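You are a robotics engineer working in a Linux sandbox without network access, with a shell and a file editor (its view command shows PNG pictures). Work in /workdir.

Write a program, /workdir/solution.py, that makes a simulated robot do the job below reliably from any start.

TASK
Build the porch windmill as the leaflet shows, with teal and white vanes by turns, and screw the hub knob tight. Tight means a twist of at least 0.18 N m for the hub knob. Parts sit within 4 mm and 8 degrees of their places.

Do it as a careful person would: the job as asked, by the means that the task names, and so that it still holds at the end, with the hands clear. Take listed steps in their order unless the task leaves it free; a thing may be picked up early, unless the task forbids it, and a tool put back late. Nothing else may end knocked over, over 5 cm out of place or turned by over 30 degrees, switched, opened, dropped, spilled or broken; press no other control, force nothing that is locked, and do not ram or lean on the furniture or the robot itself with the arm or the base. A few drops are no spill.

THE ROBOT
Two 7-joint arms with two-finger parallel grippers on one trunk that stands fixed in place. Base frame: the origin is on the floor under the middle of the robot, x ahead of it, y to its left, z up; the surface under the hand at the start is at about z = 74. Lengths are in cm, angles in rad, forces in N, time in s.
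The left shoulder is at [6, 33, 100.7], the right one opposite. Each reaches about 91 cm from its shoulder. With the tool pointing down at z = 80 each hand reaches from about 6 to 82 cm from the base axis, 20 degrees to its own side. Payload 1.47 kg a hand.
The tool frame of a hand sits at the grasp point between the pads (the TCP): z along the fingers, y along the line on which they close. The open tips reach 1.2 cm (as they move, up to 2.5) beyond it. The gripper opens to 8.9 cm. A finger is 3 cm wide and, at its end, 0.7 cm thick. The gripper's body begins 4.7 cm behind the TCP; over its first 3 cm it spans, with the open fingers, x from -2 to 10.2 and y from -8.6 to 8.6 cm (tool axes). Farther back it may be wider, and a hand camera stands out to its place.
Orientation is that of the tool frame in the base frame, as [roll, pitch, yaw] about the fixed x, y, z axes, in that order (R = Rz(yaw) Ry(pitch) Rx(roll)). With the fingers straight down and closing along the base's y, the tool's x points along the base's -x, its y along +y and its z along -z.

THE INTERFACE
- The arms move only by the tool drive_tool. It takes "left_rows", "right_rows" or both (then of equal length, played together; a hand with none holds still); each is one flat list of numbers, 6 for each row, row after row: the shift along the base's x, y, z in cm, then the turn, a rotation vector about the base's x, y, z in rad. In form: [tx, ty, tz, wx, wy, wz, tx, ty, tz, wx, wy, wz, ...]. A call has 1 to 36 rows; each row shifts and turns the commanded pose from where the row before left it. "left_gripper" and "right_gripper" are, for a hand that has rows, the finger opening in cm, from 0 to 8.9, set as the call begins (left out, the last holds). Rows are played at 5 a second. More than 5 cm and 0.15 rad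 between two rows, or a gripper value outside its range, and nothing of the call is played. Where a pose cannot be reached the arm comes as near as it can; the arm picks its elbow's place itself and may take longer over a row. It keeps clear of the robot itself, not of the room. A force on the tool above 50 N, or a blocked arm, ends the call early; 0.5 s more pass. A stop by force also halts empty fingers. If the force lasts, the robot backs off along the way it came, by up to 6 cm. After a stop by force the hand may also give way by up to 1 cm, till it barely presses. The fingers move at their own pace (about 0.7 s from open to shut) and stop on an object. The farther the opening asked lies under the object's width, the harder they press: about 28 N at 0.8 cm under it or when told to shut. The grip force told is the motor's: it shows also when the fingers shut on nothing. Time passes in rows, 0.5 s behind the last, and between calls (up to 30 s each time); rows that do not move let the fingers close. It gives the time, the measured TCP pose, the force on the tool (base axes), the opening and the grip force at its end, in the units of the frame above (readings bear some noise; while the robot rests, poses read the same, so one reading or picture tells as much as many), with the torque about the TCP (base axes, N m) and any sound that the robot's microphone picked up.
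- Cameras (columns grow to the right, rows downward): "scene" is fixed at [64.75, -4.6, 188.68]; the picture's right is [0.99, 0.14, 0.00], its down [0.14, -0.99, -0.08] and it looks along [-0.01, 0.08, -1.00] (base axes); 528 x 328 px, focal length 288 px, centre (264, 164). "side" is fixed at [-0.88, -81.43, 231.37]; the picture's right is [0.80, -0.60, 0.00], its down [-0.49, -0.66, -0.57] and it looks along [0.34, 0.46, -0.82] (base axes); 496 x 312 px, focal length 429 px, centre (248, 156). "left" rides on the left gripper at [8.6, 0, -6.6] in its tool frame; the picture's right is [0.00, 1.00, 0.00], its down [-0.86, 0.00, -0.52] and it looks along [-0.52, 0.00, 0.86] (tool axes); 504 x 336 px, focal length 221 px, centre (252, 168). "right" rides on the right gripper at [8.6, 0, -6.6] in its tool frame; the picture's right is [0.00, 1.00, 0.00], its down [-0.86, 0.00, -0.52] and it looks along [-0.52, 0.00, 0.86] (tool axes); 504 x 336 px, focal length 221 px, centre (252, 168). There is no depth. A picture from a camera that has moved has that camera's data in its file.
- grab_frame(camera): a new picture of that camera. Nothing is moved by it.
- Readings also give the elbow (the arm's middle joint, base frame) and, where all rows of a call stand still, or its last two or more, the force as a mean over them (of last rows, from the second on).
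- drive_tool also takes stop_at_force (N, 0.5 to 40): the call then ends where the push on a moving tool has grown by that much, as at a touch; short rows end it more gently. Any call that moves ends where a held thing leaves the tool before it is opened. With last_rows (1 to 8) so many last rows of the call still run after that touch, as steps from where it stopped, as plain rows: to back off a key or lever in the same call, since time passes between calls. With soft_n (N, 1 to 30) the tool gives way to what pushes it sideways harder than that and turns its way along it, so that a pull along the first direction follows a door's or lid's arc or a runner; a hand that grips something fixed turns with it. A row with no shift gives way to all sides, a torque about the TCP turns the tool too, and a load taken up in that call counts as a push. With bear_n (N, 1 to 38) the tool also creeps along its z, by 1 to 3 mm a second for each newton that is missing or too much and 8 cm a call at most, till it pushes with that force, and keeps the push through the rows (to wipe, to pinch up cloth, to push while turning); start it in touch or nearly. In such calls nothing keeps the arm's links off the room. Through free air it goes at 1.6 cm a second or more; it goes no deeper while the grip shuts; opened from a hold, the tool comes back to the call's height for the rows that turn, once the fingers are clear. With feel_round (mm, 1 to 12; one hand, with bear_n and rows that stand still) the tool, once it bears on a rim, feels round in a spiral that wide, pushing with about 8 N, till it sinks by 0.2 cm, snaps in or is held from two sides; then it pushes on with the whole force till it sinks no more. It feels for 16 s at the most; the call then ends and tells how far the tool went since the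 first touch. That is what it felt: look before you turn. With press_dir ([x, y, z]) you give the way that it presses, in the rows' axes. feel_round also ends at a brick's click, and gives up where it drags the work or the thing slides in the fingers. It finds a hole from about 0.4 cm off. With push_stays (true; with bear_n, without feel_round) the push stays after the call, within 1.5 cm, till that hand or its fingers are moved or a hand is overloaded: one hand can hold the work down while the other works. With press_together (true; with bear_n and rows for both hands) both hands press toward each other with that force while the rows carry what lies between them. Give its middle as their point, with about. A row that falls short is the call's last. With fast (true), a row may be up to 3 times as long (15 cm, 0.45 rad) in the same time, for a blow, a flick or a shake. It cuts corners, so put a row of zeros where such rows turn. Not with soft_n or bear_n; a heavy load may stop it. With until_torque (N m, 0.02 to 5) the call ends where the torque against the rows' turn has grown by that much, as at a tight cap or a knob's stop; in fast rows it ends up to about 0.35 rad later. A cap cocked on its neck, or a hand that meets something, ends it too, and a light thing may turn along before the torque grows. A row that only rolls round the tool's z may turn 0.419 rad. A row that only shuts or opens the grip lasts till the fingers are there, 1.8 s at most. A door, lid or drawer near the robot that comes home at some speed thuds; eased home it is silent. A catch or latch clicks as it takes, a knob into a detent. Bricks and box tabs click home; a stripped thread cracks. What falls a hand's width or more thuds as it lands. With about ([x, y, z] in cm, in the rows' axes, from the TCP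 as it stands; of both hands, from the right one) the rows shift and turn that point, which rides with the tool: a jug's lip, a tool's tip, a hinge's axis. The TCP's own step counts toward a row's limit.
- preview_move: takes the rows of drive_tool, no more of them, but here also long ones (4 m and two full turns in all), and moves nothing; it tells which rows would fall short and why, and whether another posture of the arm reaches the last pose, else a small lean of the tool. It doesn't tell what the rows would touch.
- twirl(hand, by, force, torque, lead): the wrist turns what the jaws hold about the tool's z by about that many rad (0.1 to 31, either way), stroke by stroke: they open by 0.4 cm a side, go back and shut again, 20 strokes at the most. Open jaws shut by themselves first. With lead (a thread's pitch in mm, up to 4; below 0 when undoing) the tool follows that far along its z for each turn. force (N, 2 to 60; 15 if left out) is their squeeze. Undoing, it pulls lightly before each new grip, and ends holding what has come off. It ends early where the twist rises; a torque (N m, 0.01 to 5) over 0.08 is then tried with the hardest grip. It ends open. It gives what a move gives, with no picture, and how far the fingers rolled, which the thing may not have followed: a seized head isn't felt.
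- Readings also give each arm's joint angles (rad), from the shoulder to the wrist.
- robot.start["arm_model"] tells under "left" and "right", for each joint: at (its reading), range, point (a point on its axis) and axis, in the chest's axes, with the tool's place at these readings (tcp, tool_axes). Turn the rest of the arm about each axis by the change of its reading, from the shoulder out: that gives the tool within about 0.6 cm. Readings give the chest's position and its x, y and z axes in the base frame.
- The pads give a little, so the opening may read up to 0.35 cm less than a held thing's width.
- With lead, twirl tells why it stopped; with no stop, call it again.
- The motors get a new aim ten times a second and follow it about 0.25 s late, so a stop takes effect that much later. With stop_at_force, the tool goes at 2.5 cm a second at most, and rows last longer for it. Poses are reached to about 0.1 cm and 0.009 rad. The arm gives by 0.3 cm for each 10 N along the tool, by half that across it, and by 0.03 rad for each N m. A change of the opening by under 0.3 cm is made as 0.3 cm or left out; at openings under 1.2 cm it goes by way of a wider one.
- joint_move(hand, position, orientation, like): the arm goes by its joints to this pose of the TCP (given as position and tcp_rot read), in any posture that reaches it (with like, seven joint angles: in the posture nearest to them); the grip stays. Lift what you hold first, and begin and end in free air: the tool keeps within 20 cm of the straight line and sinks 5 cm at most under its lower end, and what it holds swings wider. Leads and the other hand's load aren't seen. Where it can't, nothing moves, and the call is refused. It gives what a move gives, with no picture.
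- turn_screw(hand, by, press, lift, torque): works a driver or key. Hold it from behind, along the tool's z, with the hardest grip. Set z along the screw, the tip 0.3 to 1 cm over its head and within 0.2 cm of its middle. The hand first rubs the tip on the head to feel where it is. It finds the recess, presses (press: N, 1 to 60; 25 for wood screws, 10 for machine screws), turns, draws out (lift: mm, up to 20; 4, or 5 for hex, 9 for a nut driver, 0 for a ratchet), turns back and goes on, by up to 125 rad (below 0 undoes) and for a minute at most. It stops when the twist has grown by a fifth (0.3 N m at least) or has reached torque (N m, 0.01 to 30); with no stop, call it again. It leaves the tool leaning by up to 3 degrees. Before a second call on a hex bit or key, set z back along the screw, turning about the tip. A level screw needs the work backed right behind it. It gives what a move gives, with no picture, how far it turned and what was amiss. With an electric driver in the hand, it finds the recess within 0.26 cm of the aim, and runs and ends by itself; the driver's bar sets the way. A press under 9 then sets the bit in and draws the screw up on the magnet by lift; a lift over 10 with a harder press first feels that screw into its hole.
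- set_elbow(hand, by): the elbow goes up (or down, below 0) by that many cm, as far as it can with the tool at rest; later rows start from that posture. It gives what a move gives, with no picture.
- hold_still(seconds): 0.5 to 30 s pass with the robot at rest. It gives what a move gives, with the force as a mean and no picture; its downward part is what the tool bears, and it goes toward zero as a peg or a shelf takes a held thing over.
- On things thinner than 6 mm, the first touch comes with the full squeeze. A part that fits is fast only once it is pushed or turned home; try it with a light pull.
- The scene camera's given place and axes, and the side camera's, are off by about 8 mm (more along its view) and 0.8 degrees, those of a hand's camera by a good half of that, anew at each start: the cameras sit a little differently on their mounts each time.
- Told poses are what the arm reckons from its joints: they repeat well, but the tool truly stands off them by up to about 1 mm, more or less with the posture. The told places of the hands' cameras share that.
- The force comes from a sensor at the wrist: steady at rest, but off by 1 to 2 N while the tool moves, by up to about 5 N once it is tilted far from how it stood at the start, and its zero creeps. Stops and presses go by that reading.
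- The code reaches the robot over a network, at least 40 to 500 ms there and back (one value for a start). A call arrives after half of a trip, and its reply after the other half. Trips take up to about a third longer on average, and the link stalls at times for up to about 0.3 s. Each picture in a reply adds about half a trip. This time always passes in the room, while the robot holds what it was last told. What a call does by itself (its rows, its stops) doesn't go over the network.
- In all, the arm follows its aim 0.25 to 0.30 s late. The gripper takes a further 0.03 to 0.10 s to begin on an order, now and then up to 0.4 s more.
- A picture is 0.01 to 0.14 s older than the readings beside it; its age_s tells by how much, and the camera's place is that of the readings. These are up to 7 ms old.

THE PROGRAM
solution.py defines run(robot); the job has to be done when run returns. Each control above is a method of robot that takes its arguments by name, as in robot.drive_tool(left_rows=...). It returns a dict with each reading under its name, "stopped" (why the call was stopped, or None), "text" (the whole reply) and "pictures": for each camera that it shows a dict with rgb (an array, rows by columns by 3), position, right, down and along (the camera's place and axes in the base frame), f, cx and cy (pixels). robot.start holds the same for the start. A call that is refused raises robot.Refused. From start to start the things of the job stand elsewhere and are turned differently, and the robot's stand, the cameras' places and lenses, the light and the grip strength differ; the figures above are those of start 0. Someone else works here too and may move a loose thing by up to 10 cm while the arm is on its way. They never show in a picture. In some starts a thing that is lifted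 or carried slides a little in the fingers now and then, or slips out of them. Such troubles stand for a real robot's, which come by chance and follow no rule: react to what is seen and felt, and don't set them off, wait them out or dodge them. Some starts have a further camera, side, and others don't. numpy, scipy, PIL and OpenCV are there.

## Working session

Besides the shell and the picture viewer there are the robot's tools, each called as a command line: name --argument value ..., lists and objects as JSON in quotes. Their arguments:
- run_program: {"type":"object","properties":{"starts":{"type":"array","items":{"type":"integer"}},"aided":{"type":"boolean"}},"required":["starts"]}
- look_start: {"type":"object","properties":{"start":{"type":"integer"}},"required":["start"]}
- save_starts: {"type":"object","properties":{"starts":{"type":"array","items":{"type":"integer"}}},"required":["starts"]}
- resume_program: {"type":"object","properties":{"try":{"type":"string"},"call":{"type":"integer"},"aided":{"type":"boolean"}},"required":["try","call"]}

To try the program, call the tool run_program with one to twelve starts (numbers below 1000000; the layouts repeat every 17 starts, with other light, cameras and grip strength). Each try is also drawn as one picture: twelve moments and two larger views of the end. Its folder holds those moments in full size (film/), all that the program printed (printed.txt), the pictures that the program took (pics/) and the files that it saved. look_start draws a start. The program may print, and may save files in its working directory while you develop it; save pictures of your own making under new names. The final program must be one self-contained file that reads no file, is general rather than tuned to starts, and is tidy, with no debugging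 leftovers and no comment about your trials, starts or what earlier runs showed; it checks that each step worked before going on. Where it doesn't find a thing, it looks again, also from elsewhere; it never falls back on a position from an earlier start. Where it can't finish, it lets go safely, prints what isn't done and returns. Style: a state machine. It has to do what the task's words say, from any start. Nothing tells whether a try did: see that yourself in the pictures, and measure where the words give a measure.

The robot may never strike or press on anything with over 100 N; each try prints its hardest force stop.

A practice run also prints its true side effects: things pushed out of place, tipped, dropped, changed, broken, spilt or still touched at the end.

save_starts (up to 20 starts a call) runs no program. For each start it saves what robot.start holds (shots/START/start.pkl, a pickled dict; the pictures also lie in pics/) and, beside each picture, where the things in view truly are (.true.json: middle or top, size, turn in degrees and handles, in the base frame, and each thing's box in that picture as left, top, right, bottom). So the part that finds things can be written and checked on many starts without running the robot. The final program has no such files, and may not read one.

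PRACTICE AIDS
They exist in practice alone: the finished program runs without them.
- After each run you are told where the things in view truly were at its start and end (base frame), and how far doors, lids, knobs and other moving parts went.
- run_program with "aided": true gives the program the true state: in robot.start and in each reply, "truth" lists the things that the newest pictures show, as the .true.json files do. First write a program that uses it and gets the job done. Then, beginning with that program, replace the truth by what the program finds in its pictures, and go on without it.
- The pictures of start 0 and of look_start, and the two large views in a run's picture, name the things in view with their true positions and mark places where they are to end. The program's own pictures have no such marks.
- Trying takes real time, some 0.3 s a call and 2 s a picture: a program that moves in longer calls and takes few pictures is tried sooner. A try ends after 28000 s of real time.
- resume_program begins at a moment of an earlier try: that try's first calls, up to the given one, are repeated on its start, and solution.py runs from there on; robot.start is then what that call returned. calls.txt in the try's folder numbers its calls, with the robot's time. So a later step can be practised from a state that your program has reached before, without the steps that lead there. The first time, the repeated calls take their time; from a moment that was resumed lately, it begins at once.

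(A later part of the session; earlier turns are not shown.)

```bash
cd /workdir && cat dev/g_table.py dev/h_plan.py
```

```text
class Table:
    """What lies where: the board, the clutter beside it, the windmill so far and the loose parts."""

    def __init__(self, views, back):
        self.back, self.level = back, back[2, 3]
        self.fitted, self.loose = [], []
        green, seen = from_above(views, "green", self.level)
        board = cv2.morphologyEx((green > 0.5).astype(np.uint8), cv2.MORPH_OPEN, np.ones((9, 9)))
        self.ground = np.full(green.shape, self.level - BOARD_THICKNESS, np.float32)
        corners = cv2.boxPoints(cv2.minAreaRect(cv2.findNonZero(board)))
        paint(self.ground, [corners], self.level)
        self.middle = MAP_CORNER + CELL * corners.mean(0)
        self.update(views)

        known = grown((self.heights() > self.level - 0.5).astype(np.uint8), 1.0)
        wood = from_above(views, "wood", self.level - BOARD_THICKNESS)[0] > 0.5
        strange = cv2.morphologyEx((seen & ~wood & (known == 0)).astype(np.uint8), cv2.MORPH_OPEN, np.ones((7, 7)))
        strange = cv2.morphologyEx(strange, cv2.MORPH_CLOSE, np.ones((41, 41))) > known
        self.bare = seen & ~strange | (known > 0)
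        to_bare = distances(~self.bare)
        self.clutter = self.ground + np.where(distances(~strange) < to_bare, np.minimum(2.5 * to_bare, 27), 0)

    @property
    def built(self):
        """The back and the parts on it, where they stand now."""
        return [Part(BACK, self.back)] + [Part(part.kind, self.back @ part.pose) for part in self.fitted]

    @property
    def screens(self):
        return [part.screen for part in self.built]

    @property
    def floors(self):
        """What a loose part may lie on."""
        return self.ground, self.heights([])

    @property
    def safe_height(self):
        return self.level + STUD_TOP + 8.0

    def heights(self, parts=None):
        heights = self.ground.copy()
        for part in self.built + (self.loose if parts is None else parts):
            part.emboss(heights)
        return heights

    def update(self, views):
        """Replace what is known of the loose parts wherever the pictures show the table plainly."""
        def plain(kind, middle, least):
            ring = middle + raised(arc(min(kind.size, 5.0), count=12), 0)
            return any(np.mean(view.sample(view.weights, ring) > least) > 0.8 for view in views)

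        found, floors = [], self.floors
        for kind in KINDS:
            for likeness, spot, yaw in kind.sightings(views, self.level):
                if plain(kind, spot, 0.002):
                    part = identify(kind, spot, yaw, views, floors)
                    found += [part] if likeness * part.match > 0.36 else []
        self.loose = [part for part in self.loose if not plain(part.kind, part.middle, 0.05)]
        for part in sorted(found, key=lambda part: -part.match):
            if not any(part.coincides(other) for other in self.loose + self.built):
                self.loose.append(part)

    def measure(self, view, screens=()):
        """Measure again where the windmill stands, looking further if it was moved; tells whether it is seen."""
        for expected in self.whereabouts(view):
            back, match = fit_assembly(expected, self.fitted, view, list(screens))
            note("back", tw(self.back, back), match)  # dev
            if match > 0.55:
                self.back = back
                return True
        return False

    def shows_in_place(self, view):
        """For each part on the back, how well the picture shows it there."""
        built = self.built
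        return [part.kind.match(part.kind.fit(Guess(part.pose, STUD_PLAY), [view], others, 3), [view], others)
                for part in built[1:] for others in [[other.screen for other in built if other is not part]]]

    def whereabouts(self, view):
        """Where the back was last, and then wherever the picture hints at it or at a teal vane on it."""
        def standing(spot, yaw, period):
            return flat_pose([*spot[:2], self.level], yaw_of(self.back) + wrap(yaw - yaw_of(self.back), period))

        yield standing(self.back[:3, 3], yaw_of(self.back), EIGHTH)
        for _, spot, yaw in TEAL.sightings([view], self.level + WHEEL_TOP, 0.3) if self.fitted else ():
            yield standing(spot - (KEYHOLE_RADIUS + TEAL.middle[0]) * heading(yaw), yaw, 2 * EIGHTH)
        for _, spot, yaw in BACK.sightings([view], self.level, 0.1, 2):
            yield standing(spot, yaw, EIGHTH)

    def way_to_room(self, hands):
        """The shift that gives the windmill room for its vanes within a hand's reach; none if it has both."""
        taken = self.clutter - self.ground
        for part in self.loose:
            part.emboss(taken)
        room, hub = distances(taken < 1.5), self.back[:3, 3]

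        def remoteness(spot):
            return min(np.linalg.norm((hand.kinematics.shoulder - spot)[:2]) for hand in hands)

        crowded = map_at(room, hub) < SWEEP + 0.4 and len(self.fitted) < 8
        if (crowded or remoteness(hub) > 70.0) and len(self.fitted) < 10:
            least = min(map_at(room, hub) - 0.3, SWEEP if self.fitted else BACK.size)
            steps = np.arange(-12, 12.1, 0.5)
            ways = [np.array([x, y, 0]) for x in steps for y in steps]
            for way in sorted(ways, key=lambda way: np.linalg.norm((hub + way)[:2] - self.middle)):
                rooms = map_at(room, hub + np.linspace(0, 1, 12)[:, None] * way)
                if rooms[-1] > SWEEP + 1.0 and rooms.min() > least and remoteness(hub + way) < 69.0:
                    return way
        return 0 * X

    def way_out(self, part):
        """The shortest level shift that brings a part out from under whatever overhangs it."""
        tops = grown(np.where(self.heights() > self.level + 0.1, self.heights(), 0), 0.3)
        points = carry(part.pose, part.kind.shape.edges[::4, 0])
        shifts = [0 * X] + [length * heading(k * EIGHTH / 2) for length in np.arange(0.5, 6, 0.5) for k in range(16)]
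        covered = [np.sum(map_at(tops, points + shift) > points[:, 2] + 0.3) for shift in shifts]
        return shifts[np.argmin(covered)]

    def seats(self, kind):
        """The poses on the back in which a part of this kind would be in its place."""
        if kind in VANES:
            keyholes = [flat_pose(KEYHOLE_RADIUS * heading(k * EIGHTH) + WHEEL_TOP * Z, k * EIGHTH)
                        for k in range(VANES.index(kind), 8, 2)]
            return [seat for seat in keyholes if not any(np.allclose(seat, part.pose) for part in self.fitted)]
        return [flat_pose(SEAT_HEIGHTS[kind] * Z, yaw) for yaw in np.arange(0, 6.28, kind.period or EIGHTH / 2)]

    def nearest_seat(self, part):
        """The free seat that a part is nearest to, and the twist by which it is off that seat."""
        misses = [(seat, twist_between(self.back @ seat, part.pose)) for seat in self.seats(part.kind)]
        return min(misses, key=lambda option: np.linalg.norm(option[1][[0, 1, 5]]))


def distances(mask):
    """For each cell of a mask, how far off the nearest cell outside it lies."""
    return CELL * cv2.distanceTransform(mask.astype(np.uint8), cv2.DIST_L2, 5)


class Relief:
    """The tops of everything near a place, against which poses of the gripper are tried."""

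    def __init__(self, table, heights, centre):
        steps = np.arange(-15, 15.01, CELL)
        grid = np.stack(np.meshgrid(centre[0] + steps, centre[1] + steps), -1).reshape(-1, 2)
        stud = table.back[:3, 3] + raised(arc(0.6, count=8), STUD_TOP)
        on_stud = np.linalg.norm((centre - table.back[:3, 3])[:2]) < 0.8
        self.hard = np.r_[np.c_[grid, map_at(heights, grid)], stud[:0] if on_stud else stud]
        clutter = np.c_[grid, map_at(table.clutter, grid)]
        self.soft = clutter[clutter[:, 2] > table.level][::3]

    @staticmethod
    def headroom(points, tool, opening, width):
        """How much farther along its z the gripper could go, while it shuts from the opening to the width."""
        x, y, z = carry(inverse(tool), points).T
        tip, side, y = finger_length(width), opening / 2, np.abs(y)
        front = [(-1.7, 1.7, side + 0.8, tip), (-0.9, 0.9, side + 1.5, tip - 1.0), (-2.0, 2.0, side + 2.4, tip - 4.5),
                 (-2.2, 2.2, side + 4.3, -4.6), (-2.2, 10.4, 4.5, -4.6), (-5.0, 5.0, 6.5, -7.7)]
        return min(z[(x > near) & (x < far) & (y < half)].min(initial=99.0) - end for near, far, half, end in front)

    def room(self, tool, opening, width):
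        """The headroom over hard things, and how deep the gripper might get into the clutter."""
        return self.headroom(self.hard, tool, opening, width), max(0.0, -self.headroom(self.soft, tool, opening, width))


# ---------------------------------------------------------------- planning

Grasp = collections.namedtuple("Grasp", "cost tool width")
Pick = collections.namedtuple("Pick", "cost hand tool width opening")
APPROACH = 6.0
WOUND_BACK = -2.2


def pinch(grip_frame, width, lean, tips):
    """The tool closing along a frame's y, with the middle of its finger tips at a place in that frame."""
    axes = tool_axes(0.0, lean)
    return grip_frame @ frame(axes, np.array(tips) - finger_length(width) * axes[:, 2])


def vane_grasps(pose):
    """By the shank and high on it, so that the root can enter the hub; less rolled than a rolled vane if need be."""
    roll = math.atan2(pose[2, 1], pose[2, 2])
    roll = wrap(roll, math.pi)
    upright = pose if pose[2, 2] > 0 else pose @ frame(turn(math.pi * X), 1.66 * Z)
    for back in (0.0, 0.33, 0.66, 1.0) if abs(roll) > 0.1 else (0.0,):
        width = 1.27 * math.cos(back * roll) + 1.2 * abs(math.sin(back * roll))
        for lean in np.radians([0, 5, -5, 10, -10, 20, -20, 30, -30]):
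            x = 2.55 + 1.3 * min(math.tan(lean), 0.0)
            high = 0.8 + max(math.sin(lean), 0.0) if abs(lean) < 0.2 and not back else 0.8
            for deeper, z in enumerate({False: [high], True: [0.45, 0.7]}[back > 0]):
                z = max(z, 0.2 + FINGER_HALF * abs(math.sin(lean)))
                for side, spin in enumerate((math.pi, 0.0)):
                    grip_frame = upright @ frame(turn(-back * roll * X) @ turn(spin * Z), [x, 0, 0.83])
                    tool = pinch(grip_frame, width, lean * math.cos(spin), (0, 0, z - 0.83))
                    yield Grasp(6 * abs(lean) + 1.5 * side + 8 * abs(back * roll) + deeper, tool, width)


def rim_grasps(pose, spins, width, low, middle=(0, 0, 0), leans=(0, 7, 14, 21, 28), cost=0.0):
    """Across a flat part, with the lowest corners of the fingers at a height; leaning, close to those corners."""
    for spin in spins:
        for lean in np.radians(sorted({sign * lean for lean in leans for sign in (1, -1)})):
            overlap = np.clip(0.35 / max(abs(math.tan(lean)), 1e-3), 0.75, FINGER_HALF)
            tips = np.sign(lean) * (FINGER_HALF * math.cos(lean) - overlap), 0, low + FINGER_HALF * abs(math.sin(lean))
            grip_frame = pose @ flat_pose((0, 0, 0), spin[0]) @ flat_pose(middle, spin[1])
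            yield Grasp(cost + 6 * abs(lean), pinch(grip_frame, width, lean, tips), width)


def knob_grasps(pose):
    """By the head, closing level and square to its axis, and as nearly along that axis as may be."""
    axis = pose[:3, 2] if tilt_of(pose) > 0.2 else Z
    if abs(axis[2]) > 0.95:
        yaws = np.arange(24) * math.pi / 12
    else:
        yaws = math.atan2(axis[1], axis[0]) + np.array([0, math.pi])
    for yaw in yaws:
        for lean in np.radians([0, 10, -10, 20, -20, 30, -30, 38, -38]):
            for shallow, beyond in enumerate((0.7, 0.45, 0.22)):
                tips = beyond * tool_axes(0.0, lean)[:, 2]
                tool = pinch(flat_pose(carry(pose, KNOB.middle), yaw), 2.64, lean, tips)
                yield Grasp(4 * math.acos(np.clip(-tool[:3, 2] @ axis, -1, 1)) + shallow, tool, 2.64)


def grasps(part):
    if part.kind in VANES:
        return vane_grasps(part.pose)
    if part.kind is KNOB:
        return knob_grasps(part.pose)
    if part.kind is STAR:
        spins = [(k * STAR.period, flip) for k in range(5) for flip in (math.pi / 2, -math.pi / 2)]
        across = [(spin, flip + math.pi / 2) for spin, flip in spins]
        return [*rim_grasps(part.pose, spins, 5.12, 0.2, (0.37, 0, 0), (0, 6)),
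                *rim_grasps(part.pose, across, 5.57, 0.2, (0.9, 0, 0), cost=1.5)]
    spins = [(k * math.pi / 12, 0.0) for k in range(24)]
    if part.kind is DISC:
        return rim_grasps(part.pose, spins, 5.8, 0.2)
    return rim_grasps(part.pose, spins, 3.6, 1.42) if tilt_of(part.pose) < 1 else []


def finger_tips(hold, width):
    """Points along the ends of the fingers, in the frame of the part that they hold."""
    tips = [[x, side * (width / 2 + 0.35), finger_length(width)] for x in np.linspace(-1.6, 1.6, 9) for side in (1, -1)]
    return carry(inverse(hold), tips)


def entry_depth(hold):
    """How deep a vane held this way enters its keyhole before the fingers meet the hub."""
    tips = finger_tips(hold, 1.27)
    return min(1.1, tips[tips[:, 0] < HUB_RADIUS - KEYHOLE_RADIUS + 0.15, 2].min(initial=9.0) - 0.12)


def can_fit(kind, hold, width):
    """Whether a part that is held this way can be put in its place."""
    grasp, tips = inverse(hold), finger_tips(hold, width)
    lean = math.acos(np.clip(-grasp[2, 2], -1, 1))
    if kind in VANES:
        return lean < 0.3 and abs(grasp[2, 1]) < 0.1 and entry_depth(hold) > 0.4 and 1.2 < tips[:, 0].mean() < 3.2
    if kind is KNOB:
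        return lean < 0.09 and np.linalg.norm(hold[:2, 3]) < 0.25 and tips[:, 2].min() > 0.25
    return lean < 0.6 and tips[:, 2].min() > (0.03 if kind is STAR else -0.7)


def hovering(kind, seat):
    """A pose straight above the seat and clear of the stud."""
    return shifted(seat, (STUD_TOP + (1.0 if kind in VANES else 0.8) - seat[2, 3]) * Z)


def nudge(count):
    """Ever wider small shifts, with slight tilts that bring the arm's joints onto other steps."""
    return frame(turn(0.003 * min(count, 1) * heading(1.7 * count)), 0.04 * math.sqrt(count) * heading(2.4 * count))


def choose_seat(table, hand, kind, hold, width):
    """The seat that the hand reaches best with a part held this way, or None."""
    if not can_fit(kind, hold, width):
        return None
    options = []
    for seat in table.seats(kind):
        hover, tool = (table.back @ pose @ inverse(hold) for pose in (hovering(kind, seat), seat))
        if min(hand.kinematics.spare_reach(hover), hand.kinematics.spare_reach(tool)) > 0.5:
            options.append((hand.kinematics.rough_roll(hover), seat, hover, tool))
    wanted = WOUND_BACK if kind is KNOB else hand.roll / 2
    for roll, seat, hover, tool in sorted(options, key=lambda option: abs(option[0] - wanted)):
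        if hand.reaches(hover, tool):
            return seat
    return None


def backed_off(tool, by=APPROACH):
    return shifted(tool, -by * tool[:3, 2])


def choose_pick(table, hands, part, avoid=(), near=None):
    """The best way to pick a part up, near a pose if one is given; a detour by way of a free spot costs more."""
    relief = Relief(table, table.heights([other for other in table.loose if other is not part]), part.middle)
    options = []
    for grasp in grasps(part):
        if grasp.tool[2, 2] > -0.65 or near is not None and not alike(grasp.tool, near, 2.5):
            continue
        for narrow, slack in enumerate((1.6, 0.7)):
            headroom, brush = relief.room(grasp.tool, grasp.width + slack, grasp.width)
            if headroom > -0.25:
                cost = grasp.cost + narrow + 0.7 * brush + 40 * max(0.0, 0.05 - headroom)
                cost += 4 * sum(alike(grasp.tool, failed, 0.8) for failed in avoid)
                options += [(cost + 8 * detour, detour, grasp, grasp.width + slack) for detour in (False, True)]
    hands = sorted(hands, key=lambda hand: np.linalg.norm(hand.kinematics.shoulder - part.middle))
    for cost, detour, grasp, opening in sorted(options, key=lambda option: option[0]):
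        poses = grasp.tool, backed_off(grasp.tool), shifted(grasp.tool, 3 * Z)
        for hand in hands:
            if all(hand.kinematics.spare_reach(pose) > 0.5 for pose in poses):
                hold = inverse(grasp.tool) @ part.pose
                if (detour or choose_seat(table, hand, part.kind, hold, grasp.width) is not None) and hand.reaches(*poses):
                    return Pick(cost, hand, grasp.tool, grasp.width, opening)
    return None


def low_way(table, hand, goal, load):
    """Poses that take the gripper and a load straight to a goal, low over what lies between; or None."""
    tops = np.maximum(table.heights(), table.clutter).clip(table.level + 2.5, None)
    paint(tops, [cells_of(arc(BACK.size, centre=table.back[:2, 3]))], table.level + STUD_TOP)
    tops = grown(tops, 2.0)
    points = np.r_[load, raised(box(-2.2, 10.4, -6, 6), -4.6), raised(box(-1.7, 1.7, -4, 4), 2.0)]
    start, shift = hand.aim, (goal - hand.aim)[:3, 3]
    short = wrap(math.atan2(goal[1, 1], goal[0, 1]) - math.atan2(start[1, 1], start[0, 1]))
    for spin in (short, short - math.copysign(2 * math.pi, short)):
        tilt = turn_vector((turn(spin * Z) @ start[:3, :3]).T @ goal[:3, :3])
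        steps = np.arange(2 + int(max(np.linalg.norm(shift) / 2.5, (abs(spin) + np.linalg.norm(tilt)) / 0.13)))
        poses = [frame(turn(part * spin * Z) @ start[:3, :3] @ turn(part * tilt), (start[:3, 3] + part * shift) * [1, 1, 0])
                 for part in steps / steps[-1]]
        needed = [1.5 + np.max(map_at(tops, passing) - passing[:, 2]) for passing in (carry(pose, points) for pose in poses)]
        heights = np.max(needed - 2.0 * (np.abs(steps[:, None] - steps) - 2).clip(0), 1)
        way = [shifted(pose, height * Z) for pose, height in zip(poses, heights)]
        if heights.max() < table.safe_height + 3 and hand.kinematics.passes(way, hand.reading("joint angles")):
            return way
    return None


def choose_drag(table, hands, way):
    """A hand and a pose in which it can hold the stud all along a way."""
    for lean in (0.0, 0.25, 0.5):
        for hand in sorted(hands, key=lambda hand: np.linalg.norm(hand.kinematics.shoulder - table.back[:3, 3])):
            away = table.back[:3, 3] - hand.kinematics.shoulder
            place = flat_pose(table.back[:3, 3] + (STUD_TOP - 1.4) * Z, math.atan2(away[1], away[0]) + math.pi)
            tool = pinch(place, 0.8, -lean, (0, 0, 0))
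            if hand.reaches(tool, backed_off(tool), backed_off(shifted(tool, way))):
                return hand, tool
    raise Setback("no hand reaches the windmill")


def righting(kind, hold, width):
    """How to hold the tool so that the part stands as nearly upright as it can, with little way to fall."""
    up = tool_axes(0.0) @ hold[:3, 2]
    axis = unit(np.cross(up, Z)) if up[2] > -0.95 else Y
    for most in (0.8, 0.65, 0.5, 0.3, 0.0):
        tool = frame(turn(axis * min(math.acos(np.clip(up[2], -1, 1)), most)) @ tool_axes(0.0))
        floor = carry(tool @ hold, kind.shape.corners)[:, 2].min()
        steps = np.arange(-14, 14, CELL)
        plane = raised(np.stack(np.meshgrid(steps, steps), -1).reshape(-1, 2), floor)
        fall = max(0.0, 0.05 - Relief.headroom(plane, tool, width + 1.0, width)) * -tool[2, 2]
        if fall < 0.6:
            break
    middle = carry(tool @ hold, kind.middle)
    return shifted(tool, [-middle[0], -middle[1], fall - floor])


def choose_stage(table, hands, hand, kind, hold, width):
    """Where the tool sets its part down: on a free, flat spot from which the part can be taken to a seat."""
    heights, stance = table.heights(), righting(kind, hold, width)
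    levels = table.level, table.level - BOARD_THICKNESS
    free = np.max([distances((np.abs(heights - level) < 0.01) & table.bare) for level in levels], 0)
    free[distances(table.ground < table.level - 0.1) > 14] = 0
    for centre in (table.back[:2, 3], table.middle):
        paint(free, [cells_of(arc(SWEEP + 0.5, centre=centre))], 0)
    spots = MAP_CORNER + 6 * CELL * np.argwhere(free[::6, ::6].T > 3.5)
    remoteness = np.max([np.linalg.norm(spots - each.kinematics.shoulder[:2], axis=1) for each in hands], 0)
    outline = carry(stance @ hold, kind.shape.edges[::8, 0])
    usable = []
    for spot in spots[np.argsort(np.maximum(remoteness, 58) - 1.5 * np.minimum(map_at(free, spots), kind.size + 3))]:
        relief = None
        for yaw in np.arange(12) * math.pi / 6:
            place = flat_pose([*spot, map_at(table.ground, spot)], yaw)
            tool = place @ stance
            if map_at(free, carry(place, outline)).min() < 1.2 or hand.kinematics.spare_reach(shifted(tool, 5 * Z)) < 0.5:
                continue
            relief = relief or Relief(table, heights, place[:3, 3])
            headroom, brush = relief.room(tool, width + 1.0, width)
            if headroom > -0.1 and brush == 0 and hand.reaches(tool, shifted(tool, 5 * Z)):
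                usable.append(tool)
                again = choose_pick(table, hands, Part(kind, tool @ hold))
                if again and again.cost < 6 or tilt_of(tool @ hold) > 0.4:
                    return tool
                if len(usable) == 16:
                    return usable[0]
    return usable[0] if usable else None
```

```bash
cd /workdir && cat dev/b_shape.py dev/c_view.py
```

```text
# ---------------------------------------------------------------- shapes

BEECH, PAINT, WALNUT, RED, DARK = range(5)
# For each material, a mix of red, green and blue that is greater on the part than beside it:
# at its outline, and where a lit face meets a side wall.
OUTLINE_MIX = np.array([[1, 0, 0], [0, 0, 1], [1, 0, 0], [1, -1, 0], [-0.4, -0.6, 0]], np.float32)
CREASE_MIX = np.array([[1, 0, 0], [0, 0, 1], [1, 0, 0], [1, -1, 0], [0.6, 0.6, 0.6]], np.float32)


def arc(radius, start=0.0, end=2 * math.pi, centre=(0.0, 0.0), count=24):
    """Points along a circle; a whole circle does not repeat its first point."""
    angles = np.linspace(start, end, count, endpoint=abs(end - start) < 6.28)
    return np.array(centre) + radius * np.c_[np.cos(angles), np.sin(angles)]


def box(x0, x1, y0, y1):
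    (x0, x1), (y0, y1) = sorted((x0, x1)), sorted((y0, y1))
    return np.array([[x0, y0], [x1, y0], [x1, y1], [x0, y1]], float)


def spun(outline, angle):
    return np.asarray(outline) @ turn(angle * Z)[:2, :2].T


def raised(outline, z):
    return np.c_[outline, np.full(len(outline), z)]


def pieces(length, spacing):
    count = max(1, int(round(length / spacing)))
    return (np.arange(count) + 0.5) / count


class Shape:
    """A rigid thing made of prisms: points on its edges, its top faces, and convex solids."""

    def __init__(self):
        self.edges = np.zeros((0, 4, 3))  # point, its face's normal, the way out of that face, next face's normal
        self.stuff = np.zeros(0, int)
        self.tops = []
        self.solids = []
        self.corners = np.zeros((0, 3))

    def prism(self, outline, z0, z1, stuff, spacing, holes=(), place=np.eye(4), taper=1.0, foot=True, solid=True):
        """Outlines run anticlockwise. Without foot the prism stands on another and shows no lower edge."""
        loops = [np.asarray(outline, float)] + [np.asarray(hole, float)[::-1] for hole in holes]
        rows = []
        for loop in loops:
            low, high = raised(loop, z0), raised(loop * taper, z1)
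            runs = np.roll(low, -1, 0) - low
            outs, walls = np.cross(unit(runs), Z), unit(np.cross(runs, high - low))
            for index, (run, out, wall) in enumerate(zip(runs, outs, walls)):
                after, up = (index + 1) % len(loop), np.cross(wall, unit(run))
                for part in pieces(np.linalg.norm(run), spacing):
                    top, bottom = high[index] + part * taper * run, low[index] + part * run
                    rows += [(top, Z, out, wall), (top, wall, up, Z)]
                    rows += [(bottom, -Z, out, wall), (bottom, wall, -up, -Z)] if foot else []
                for corner, way, beside in ((index, -unit(run), index - 1), (after, unit(run), after)):
                    for part in pieces(z1 - z0, 1.5 * spacing):
                        rows.append((low[corner] + part * (high[corner] - low[corner]), wall, way, walls[beside]))
        rows = np.array(rows) @ place[:3, :3].T
        rows[:, 0] += place[:3, 3]
        self.edges = np.concatenate([self.edges, rows])
        self.stuff = np.r_[self.stuff, np.full(len(rows), stuff)]
        self.tops.append((stuff, [carry(place, raised(loop, z1)) for loop in loops]))
        self.corners = np.r_[self.corners, carry(place, np.r_[raised(loops[0], z0), raised(loops[0] * taper, z1)])]
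        return self.block(loops[0] * taper, z0, z1, place) if solid else self

    def block(self, outline, z0, z1, place=np.eye(4)):
        """Add a solid over a convex outline."""
        low = raised(outline[::max(1, len(outline) // 12)], z0)
        normals = np.r_[np.cross(unit(np.roll(low, -1, 0) - low), Z), [Z, -Z]] @ place[:3, :3].T
        points = carry(place, np.r_[low, [z1 * Z, z0 * Z]])
        self.solids.append(np.c_[normals, np.sum(normals * points, 1)])
        return self

    def hides(self, pose, eye, points, margin):
        """Which points the shape, grown by the margin, hides from the eye."""
        local = inverse(pose)
        eye, points = carry(local, eye), carry(local, points)
        hidden = np.zeros(len(points), bool)
        for planes in self.solids:
            room = planes[:, 3] + margin - planes[:, :3] @ eye
            rate = (points - eye) @ planes[:, :3].T
            meets = room / np.where(np.abs(rate) < 1e-9, 1e-9, rate)
            enters = np.where(rate <= -1e-9, meets, 0.0).max(1)
            leaves = np.where(rate > -1e-9, meets, 1.0).min(1)
            hidden |= enters < np.minimum(leaves, 1.0)
        return hidden


EIGHTH = math.pi / 4
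BOARD_THICKNESS, SWEEP = 0.9, 14.3
WHEEL_TOP, HUB_TOP, HUB_RADIUS, STUD_TOP, KEYHOLE_RADIUS = 0.8, 2.6, 4.4, 7.6, 2.6


def windows(outer, inner, half_spoke, first):
    """The eight openings between a wheel's spokes."""
    far, near = math.asin(half_spoke / outer), math.asin(half_spoke / inner)
    window = np.r_[arc(outer, far, EIGHTH - far, count=7), arc(inner, EIGHTH - near, near, count=4)]
    return [spun(window, first + k * EIGHTH) for k in range(8)]


def back_shape():
    """The wooden wheel with its slotted hub and stud; a keyhole opens along x."""
    mouth, throat = math.asin(0.4 / HUB_RADIUS), math.asin(0.4 / 0.66)
    sector = np.r_[arc(0.66, -throat, throat - 2 * math.pi, (KEYHOLE_RADIUS, 0), 11),
                   arc(HUB_RADIUS, mouth, EIGHTH - mouth, count=6)]
    shape = Shape().prism(arc(10.99, count=96), 0, WHEEL_TOP, WALNUT, 0.6, windows(9.58, 4.1, 0.61, 0), solid=False)
    shape.prism(np.concatenate([spun(sector, k * EIGHTH) for k in range(8)]), WHEEL_TOP, HUB_TOP, WALNUT, 0.3,
                foot=False, solid=False)
    return shape.block(arc(HUB_RADIUS), 0, HUB_TOP).block(arc(0.45), HUB_TOP, STUD_TOP)


def vane_shape():
    """A vane from the foot of its bulb outward along x: bulb, neck, shank and pitched blade."""
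    throat = math.asin(0.355 / 0.6)
    root = np.r_[arc(0.6, throat, 2 * math.pi - throat, count=18), [[2.2, -0.355], [2.2, 0.355]]]
    blade = [[4.4, -1.71], [11.08, -3.4], [11.59, 0], [11.08, 3.4], [4.4, 1.71]]
    shape = Shape().prism(root, 0, 1.66, BEECH, 0.18, solid=False)
    shape.block(arc(0.6), 0, 1.66).block(box(0, 2.1, -0.355, 0.355), 0, 1.66)
    shape.prism(box(2.07, 4.35, -0.635, 0.635), 0, 1.66, PAINT, 0.18)
    return shape.prism(blade, -0.4, 0, PAINT, 0.3, place=frame(turn(0.337 * X), [0, 0, 1.55]))


def hoop_shape():
    """The spoked hoop; x lies midway between two spokes."""
    shape = Shape().prism(arc(9.28, count=72), 0.8, 1.2, DARK, 0.7, windows(8.68, 3.0, 0.21, EIGHTH / 2), solid=False)
    shape.prism(arc(4.39, count=48), 0, 0.8, DARK, 0.5)
    return shape.prism(arc(1.8, count=36), 1.2, 2.4, DARK, 0.3, [arc(0.45, count=20)], foot=False)


def disc_shape():
    return Shape().prism(arc(2.9, count=72), 0, 1.0, PAINT, 0.3, [arc(0.45, count=20)])


def star_shape():
    """The star, with a point along x."""
    outline = [(1.57 if k % 2 else 2.93) * heading(k * math.pi / 5)[:2] for k in range(10)]
    shape = Shape().prism(outline, 0, 0.9, RED, 0.2, [arc(0.44, count=20)], solid=False)
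    for k in range(5):
        shape.block(spun([[0, 0], outline[-1], outline[0], outline[1]], 0.4 * math.pi * k), 0, 0.9)
    return shape


def knob_shape():
    """The knob: a collar, a twelve-sided head with a corner along x, and a bevelled top."""
    shape = Shape().prism(arc(0.8, count=24), 0, 0.75, DARK, 0.2)
    shape.prism(arc(1.31, count=12), 0.75, 1.8, DARK, 0.15)
    return shape.prism(arc(1.29, count=36), 1.8, 2.12, DARK, 0.2, taper=0.83, foot=False)


FINGER_HALF, PAD_HALF, WIDE_OPEN = 1.58, 1.45, 8.9


def tip_reach(opening):
    """How far the finger tips stand beyond the TCP; their links swing them out as they shut."""
    return math.sqrt(5.5 ** 2 - (opening / 2 - 0.9) ** 2) - 3.12


def finger_length(opening):
    """How far beyond the TCP the fingers make contact."""
    return tip_reach(opening) + 0.15


def finger_blocks(opening):
    """The fingers in the tool frame, as (x half-width, y from, y to, z from, z to) on one side."""
    tip, inner = tip_reach(opening), opening / 2
    return [(PAD_HALF, inner, inner + 0.18, tip - 4.9, tip),
            (FINGER_HALF, inner + 0.18, inner + 0.7, tip - 4.7, tip - 0.08),
            (0.8, inner + 0.7, inner + 1.39, tip - 4.7, tip - 1.05),
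            (1.9, inner + 0.1, inner + 2.2, tip - 7.0, tip - 4.6),
            (1.9, inner + 0.1, inner + 3.6, tip - 10.0, tip - 6.2)]


@functools.lru_cache(64)
def finger_shape(opening):
    shape = Shape()
    for index, (half, y0, y1, z0, z1) in enumerate(finger_blocks(opening)):
        for side in (1, -1):
            outline = box(-half, half, side * y0, side * y1)
            if index < 2:
                shape.prism(outline, z1 - (3.8, 1.7)[index], z1, DARK, 0.15, foot=False, solid=False)
            shape.block(outline, z0, z1)
    return shape


# ---------------------------------------------------------------- pictures

MOUNT = squared_up(frame(np.array([Y, [-0.8559, 0, -0.5171], [-0.5171, 0, 0.8559]]).T, [8.64, 0, -6.62]))
BOARD_GREEN = np.array([85, 111, 92], np.float32)


class Camera:
    """What is learnt about a hand's camera: how it sits on its mount, and its colour cast."""

    def __init__(self):
        self.correction = np.eye(4)
        self.gains = None
        self.offsets = collections.deque(maxlen=8)


class View:
    """One picture of a hand's camera."""

    def __init__(self, picture, camera, opening, position):
        self.camera = camera
        self.opening = opening
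        self.rgb = np.asarray(picture["rgb"], np.float32)[..., :3]
        self.size = np.array(self.rgb.shape[1::-1])
        self.focal, self.centre = picture["f"], np.array([picture["cx"], picture["cy"]]) - 0.5
        axes = np.array([picture["right"], picture["down"], picture["along"]]).T
        told = squared_up(frame(axes, picture["position"]))
        # The camera's told place is smoother than the tool's reading, but stands a little off it.
        camera.offsets.append(position - (told @ inverse(MOUNT))[:3, 3])
        self.told = shifted(told, np.mean(camera.offsets, 0))
        self.tool = self.told @ inverse(MOUNT)
        self.shares = {}

    @property
    def pose(self):
        return self.told @ self.camera.correction

    def project(self, points):
        local = carry(inverse(self.pose), points)
        return local[..., :2] / np.maximum(local[..., 2:], 0.5) * self.focal + self.centre

    def shows(self, points, border=2.0, screens=(), margin=0.15):
        """Which points lie in the picture and behind neither the fingers nor the screens."""
        pixels = self.project(points)
        seen = np.all((pixels > border) & (pixels < self.size - 1 - border), 1)
        for shape, pose in [(finger_shape(round(self.opening, 1)), self.tool), *screens]:
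            seen[seen] = ~shape.hides(pose, self.pose[:3, 3], points[seen], margin)
        return seen

    def colours(self):
        """A mask for each colour, after the cast has been taken out by the board's green."""
        smooth = cv2.GaussianBlur(self.rgb, (0, 0), 0.7) + 1
        red, green, blue = smooth.transpose(2, 0, 1)
        board = (green > 1.12 * red) & (green < 1.8 * red) & (green > 1.02 * blue) & (green > 40)
        if board.mean() > (0.02 if self.camera.gains is None else 0.3):
            self.camera.gains = BOARD_GREEN / np.median(smooth[board], 0)
        smooth = smooth * (1.0 if self.camera.gains is None else self.camera.gains)
        red, green, blue = np.log(smooth).transpose(2, 0, 1)
        warm, cool, light = red - green, blue - green, np.log(smooth.max(2) / BOARD_GREEN[1])
        burnt = self.rgb.min(2) > 235
        grey = (warm > -0.12) & (warm < 0.17) & (cool > -0.26) & (cool < 0.12)
        return {"green": (warm > -0.5) & (warm <= -0.12) & (cool > -0.38) & (cool < -0.05) & ~burnt,
                "wood": (warm > 0.08) & (warm < 0.45) & (cool > -0.62) & (cool < -0.17) & ~(grey & (light > 0.3)),
                "teal": (warm < -0.55) & (cool > -0.15),
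                "red": (warm > 0.55) & (cool > -0.45),
                "pale": (grey & (light > -0.1)) | burnt,
                "dark": (np.abs(warm) < 0.16) & (cool > -0.17) & (light < -0.2) | (light < -1.3)}

    def share(self, colour):
        """How much of each pixel has a colour; blurred outlines are unmixed from what lies beside them."""
        if colour not in self.shares:
            mask = self.colours[colour].astype(np.float32)
            core, near = cv2.erode(mask, np.ones((3, 3))), cv2.dilate(mask, np.ones((5, 5)))
            inner, outer = (cv2.GaussianBlur(self.rgb * side[..., None], (0, 0), 2.0)
                            / (cv2.GaussianBlur(side, (0, 0), 2.0)[..., None] + 1e-6)
                            for side in (core + 0.05 * mask, 1.001 - near))
            mix = np.sum((self.rgb - outer) * (inner - outer), 2) / (np.sum((inner - outer) ** 2, 2) + 60)
            self.shares[colour] = np.maximum(core, near * mix.clip(0, 1))
        return self.shares[colour]

    def weights(self):
        """How much each pixel tells about the table: most in the middle, nothing behind the fingers."""
        columns, rows = np.meshgrid(*(np.linspace(0, size - 1, size // 4) for size in self.size))
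        rays = np.dstack([(columns - self.centre[0]) / self.focal, (rows - self.centre[1]) / self.focal, np.ones_like(rows)])
        free = self.shows(carry(self.pose, 20 * rays.reshape(-1, 3)), 0.5, margin=0.4).reshape(rows.shape)
        weights = free / np.sum(rays ** 2, 2) ** 6
        return cv2.resize(weights.astype(np.float32), tuple(self.size), interpolation=cv2.INTER_NEAREST)

    def sample(self, image, points):
        pixels = self.project(points).astype(np.float32).reshape(-1, points.shape[-2], 2)
        taken = cv2.remap(image, pixels[..., 0], pixels[..., 1], cv2.INTER_LINEAR)
        return taken.reshape(points.shape[:-1])

    def edge_offsets(self, shape, pose, reach, screens=(), colour=None, fingers=False):
        """Look across a shape's edges, reach pixels either way, for the edges in the picture.

        Gives the edge points, how each one's offset changes as it moves, the offsets and their
        strengths. With a colour, the outline of that colour's mask is sought instead.
        """
        rows = shape.edges @ pose[:3, :3].T
        points, normals, outs, besides = rows[:, 0] + pose[:3, 3], rows[:, 1], rows[:, 2], rows[:, 3]
        eye = self.pose[:3, 3]
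        sight = unit(eye - points)
        facing = np.sum(normals * sight, 1)
        outline = (facing > 0) & (np.sum(besides * sight, 1) <= 0)
        lit = (facing > 0.15) & (normals[:, 2] > 0.5)
        crease = lit & ~outline & (normals[:, 2] > besides[:, 2] + 0.3) & (np.sum(normals * besides, 1) < 0.75)
        if colour:
            used = outline & (shape.stuff != BEECH)
        elif fingers:
            used = outline
        else:
            used = crease | outline & (lit | (shape.stuff == DARK))
        index = np.nonzero(used)[0]
        if not fingers:
            index = index[self.shows(points[index], reach + 2, screens)]
        beyond = points[index] + 0.04 * outs[index]
        if colour:
            beyond = eye + 2 * (beyond + 0.04 * besides[index] - eye)
        index = index[~shape.hides(pose, eye, beyond, -0.02)]
        if len(index) < 3:
            return np.zeros((0, 3)), np.zeros((0, 3)), np.zeros(0), np.zeros(0)
        points, outs = points[index], outs[index]
        pixels = self.project(points)
        along = unit(self.project(points + 0.01 * np.cross(normals[index], outs)) - pixels)
        across = along[:, ::-1] * [1, -1]
        across *= np.sign(np.sum(across * (self.project(points + 0.01 * outs) - pixels), 1))[:, None]

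        steps = np.arange(-reach - 1, reach + 1.01, 0.5)
        profile = 0.0
        for side in (-1, 0, 1):
            grid = (pixels[:, None] + steps[:, None] * across[:, None] + side * along[:, None]).astype(np.float32)
            taken = cv2.remap(self.share(colour) if colour else self.rgb, grid[..., 0], grid[..., 1], cv2.INTER_LINEAR)
            profile = profile + taken / 3
        if colour:
            profile = 40 * profile
        else:
            mix = np.where(outline[index, None], OUTLINE_MIX[shape.stuff[index]], CREASE_MIX[shape.stuff[index]])
            profile = np.einsum("nsc,nc->ns", profile, mix)
        fall = profile[:, :-2] - profile[:, 2:]
        fall[:, 1:-1] = (fall[:, :-2] + 2 * fall[:, 1:-1] + fall[:, 2:]) / 4
        before, here, after, steps = fall[:, :-2], fall[:, 1:-1], fall[:, 2:], steps[2:-2]
        merit = np.sqrt(np.where((here >= before) & (here > after), np.maximum(here, 0), 0))
        merit *= np.exp(-0.5 * (steps / (0.8 * reach)) ** 2)
        best = np.arange(len(index)), merit.argmax(1)
        bend = np.minimum(before[best] - 2 * here[best] + after[best], -1e-6)
        offsets = steps[best[1]] + 0.5 * np.clip(0.5 * (before[best] - after[best]) / bend, -0.5, 0.5)
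        strengths = np.where(merit[best] > 0, np.clip((here[best] - 2) / 8, 0, 1), 0)

        local = carry(inverse(self.pose), points)
        slopes = np.c_[across, -np.sum(across * local[:, :2], 1) / local[:, 2]] * self.focal / local[:, 2:]
        return points, slopes @ self.pose[:3, :3].T, offsets, strengths


def twist_rows(pose, points, slopes):
    """How the offsets change as the points shift and turn with a pose, in that pose's own axes."""
    slopes = slopes @ pose[:3, :3]
    return np.c_[slopes, np.cross(carry(inverse(pose), points), slopes)]


def twisted(pose, twist):
    return pose @ frame(turn(twist[3:]), twist[:3])


def twist_between(pose, other):
    step = inverse(pose) @ other
    return np.r_[step[:3, 3], turn_vector(step[:3, :3])]


def alike(pose, other, within):
    return np.abs(twist_between(pose, other) * [1, 1, 1, 8, 8, 8]).max() < within


def trust(offsets, strengths, reach):
    return strengths / (1 + (offsets / (0.2 * reach)) ** 2) / (0.2 * reach + 0.2) ** 2


class Guess:
    """Where a thing is expected, and how far off (cm, rad) it may be along and about a pivot's axes."""

    def __init__(self, pose, spread, pivot=None):
        self.pose, self.pivot = pose, pose if pivot is None else pivot
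        self.stiffness = np.asarray(spread, float) ** -2


def robust_step(rows, offsets, strengths, reach, stiffness, pull):
    """The change that best removes the offsets, ignoring strays, against springs that pull toward a guess."""
    step = np.zeros(len(pull))
    for scale in (2.5, 1.5, 1.0):
        weighted = rows.T * trust(offsets - rows @ step, strengths, scale * reach)
        step = np.linalg.solve(weighted @ rows + np.diag(stiffness), weighted @ offsets + stiffness * pull)
    return step


def fit_pose(shape, guess, views, reaches, screens=(), colour=None, start=None):
    """Move a shape till its edges lie on the pictures' edges, sought within ever fewer pixels."""
    arm = inverse(guess.pivot) @ guess.pose
    pivot = guess.pivot if start is None else start @ inverse(arm)
    for reach in reaches:
        found = [view.edge_offsets(shape, pivot @ arm, reach, screens, colour) for view in views]
        points, slopes, offsets, strengths = (np.concatenate(column) for column in zip(*found))
        rows, pull = twist_rows(pivot, points, slopes), twist_between(pivot, guess.pivot)
        pivot = twisted(pivot, robust_step(rows, offsets, strengths, reach, guess.stiffness, pull))
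    return squared_up(pivot @ arm)


def share_on_edges(found, within):
    """The share of edge points that have an edge of the picture within so many pixels."""
    offsets, strengths = (np.concatenate([row[k] for row in found]) for k in (-2, -1))
    return float(np.sum(np.minimum(2 * strengths, 1) * (np.abs(offsets) < within)) / max(len(offsets), 30))


def agreement(shape, pose, views, screens=(), colour=None):
    return share_on_edges([view.edge_offsets(shape, pose, 2, screens, colour) for view in views], 1.1 if colour else 0.8)


def find_fingers(views):
    """Set a camera roughly: shift it till its fingers' outline parts dark from light in all its pictures."""
    view = views[0]
    view.camera.correction = np.eye(4)
    light = cv2.GaussianBlur(np.log(np.max([each.rgb[..., 1] for each in views], 0).clip(15, 90)), (0, 0), 1.5)
    points, slopes = view.edge_offsets(finger_shape(round(view.opening, 2)), view.tool, 2, fingers=True)[:2]
    across, along = np.arange(-1.5, 1.51, 0.15), np.arange(-2.1, 2.11, 0.3)
    shifts = np.stack(np.meshgrid(across, across, along), -1).reshape(-1, 3)
    moved = points - (shifts @ view.told[:3, :3].T)[:, None]
    contrast = view.sample(light, moved + 0.15 * unit(slopes)) - view.sample(light, moved - 0.15 * unit(slopes))
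    view.camera.correction = frame(None, shifts[contrast.mean(1).argmax()])


def calibrate(views, shape, pose):
    """Find how the cameras sit, from their own fingers and a shape that stands level; gives its pose."""
    cameras = list({id(view.camera): view.camera for view in views}.values())
    for reach in (9, 7, 6, 5, 4, 3, 2, 2, 2):
        size = 6 + 6 * len(cameras)
        matrix = np.diag(np.r_[[0.1] * 3, 1e10, 1e10, 1.0, np.tile([4.0] * 3 + [1e4] * 3, len(cameras))])
        vector = np.zeros(size)
        for view in views:
            column = 6 + 6 * cameras.index(view.camera)
            for fingers in (True, False):
                thing = (finger_shape(round(view.opening, 2)), view.tool) if fingers else (shape, pose)
                near = min(reach, 4) if fingers else reach
                points, slopes, offsets, strengths = view.edge_offsets(*thing, near, fingers=fingers)
                rows = np.zeros((len(points), size))
                rows[:, column:column + 6] = -twist_rows(view.pose, points, slopes)
                if not fingers:
                    rows[:, :6] = twist_rows(pose, points, slopes)
                weighted = rows.T * trust(offsets, strengths, 1.5 * near)
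                matrix += weighted @ rows
                vector += weighted @ offsets
        step = np.linalg.solve(matrix, vector).reshape(-1, 6)
        pose = twisted(pose, step[0])
        for camera, twist in zip(cameras, step[1:]):
            camera.correction = twisted(camera.correction, twist)
    return pose
```

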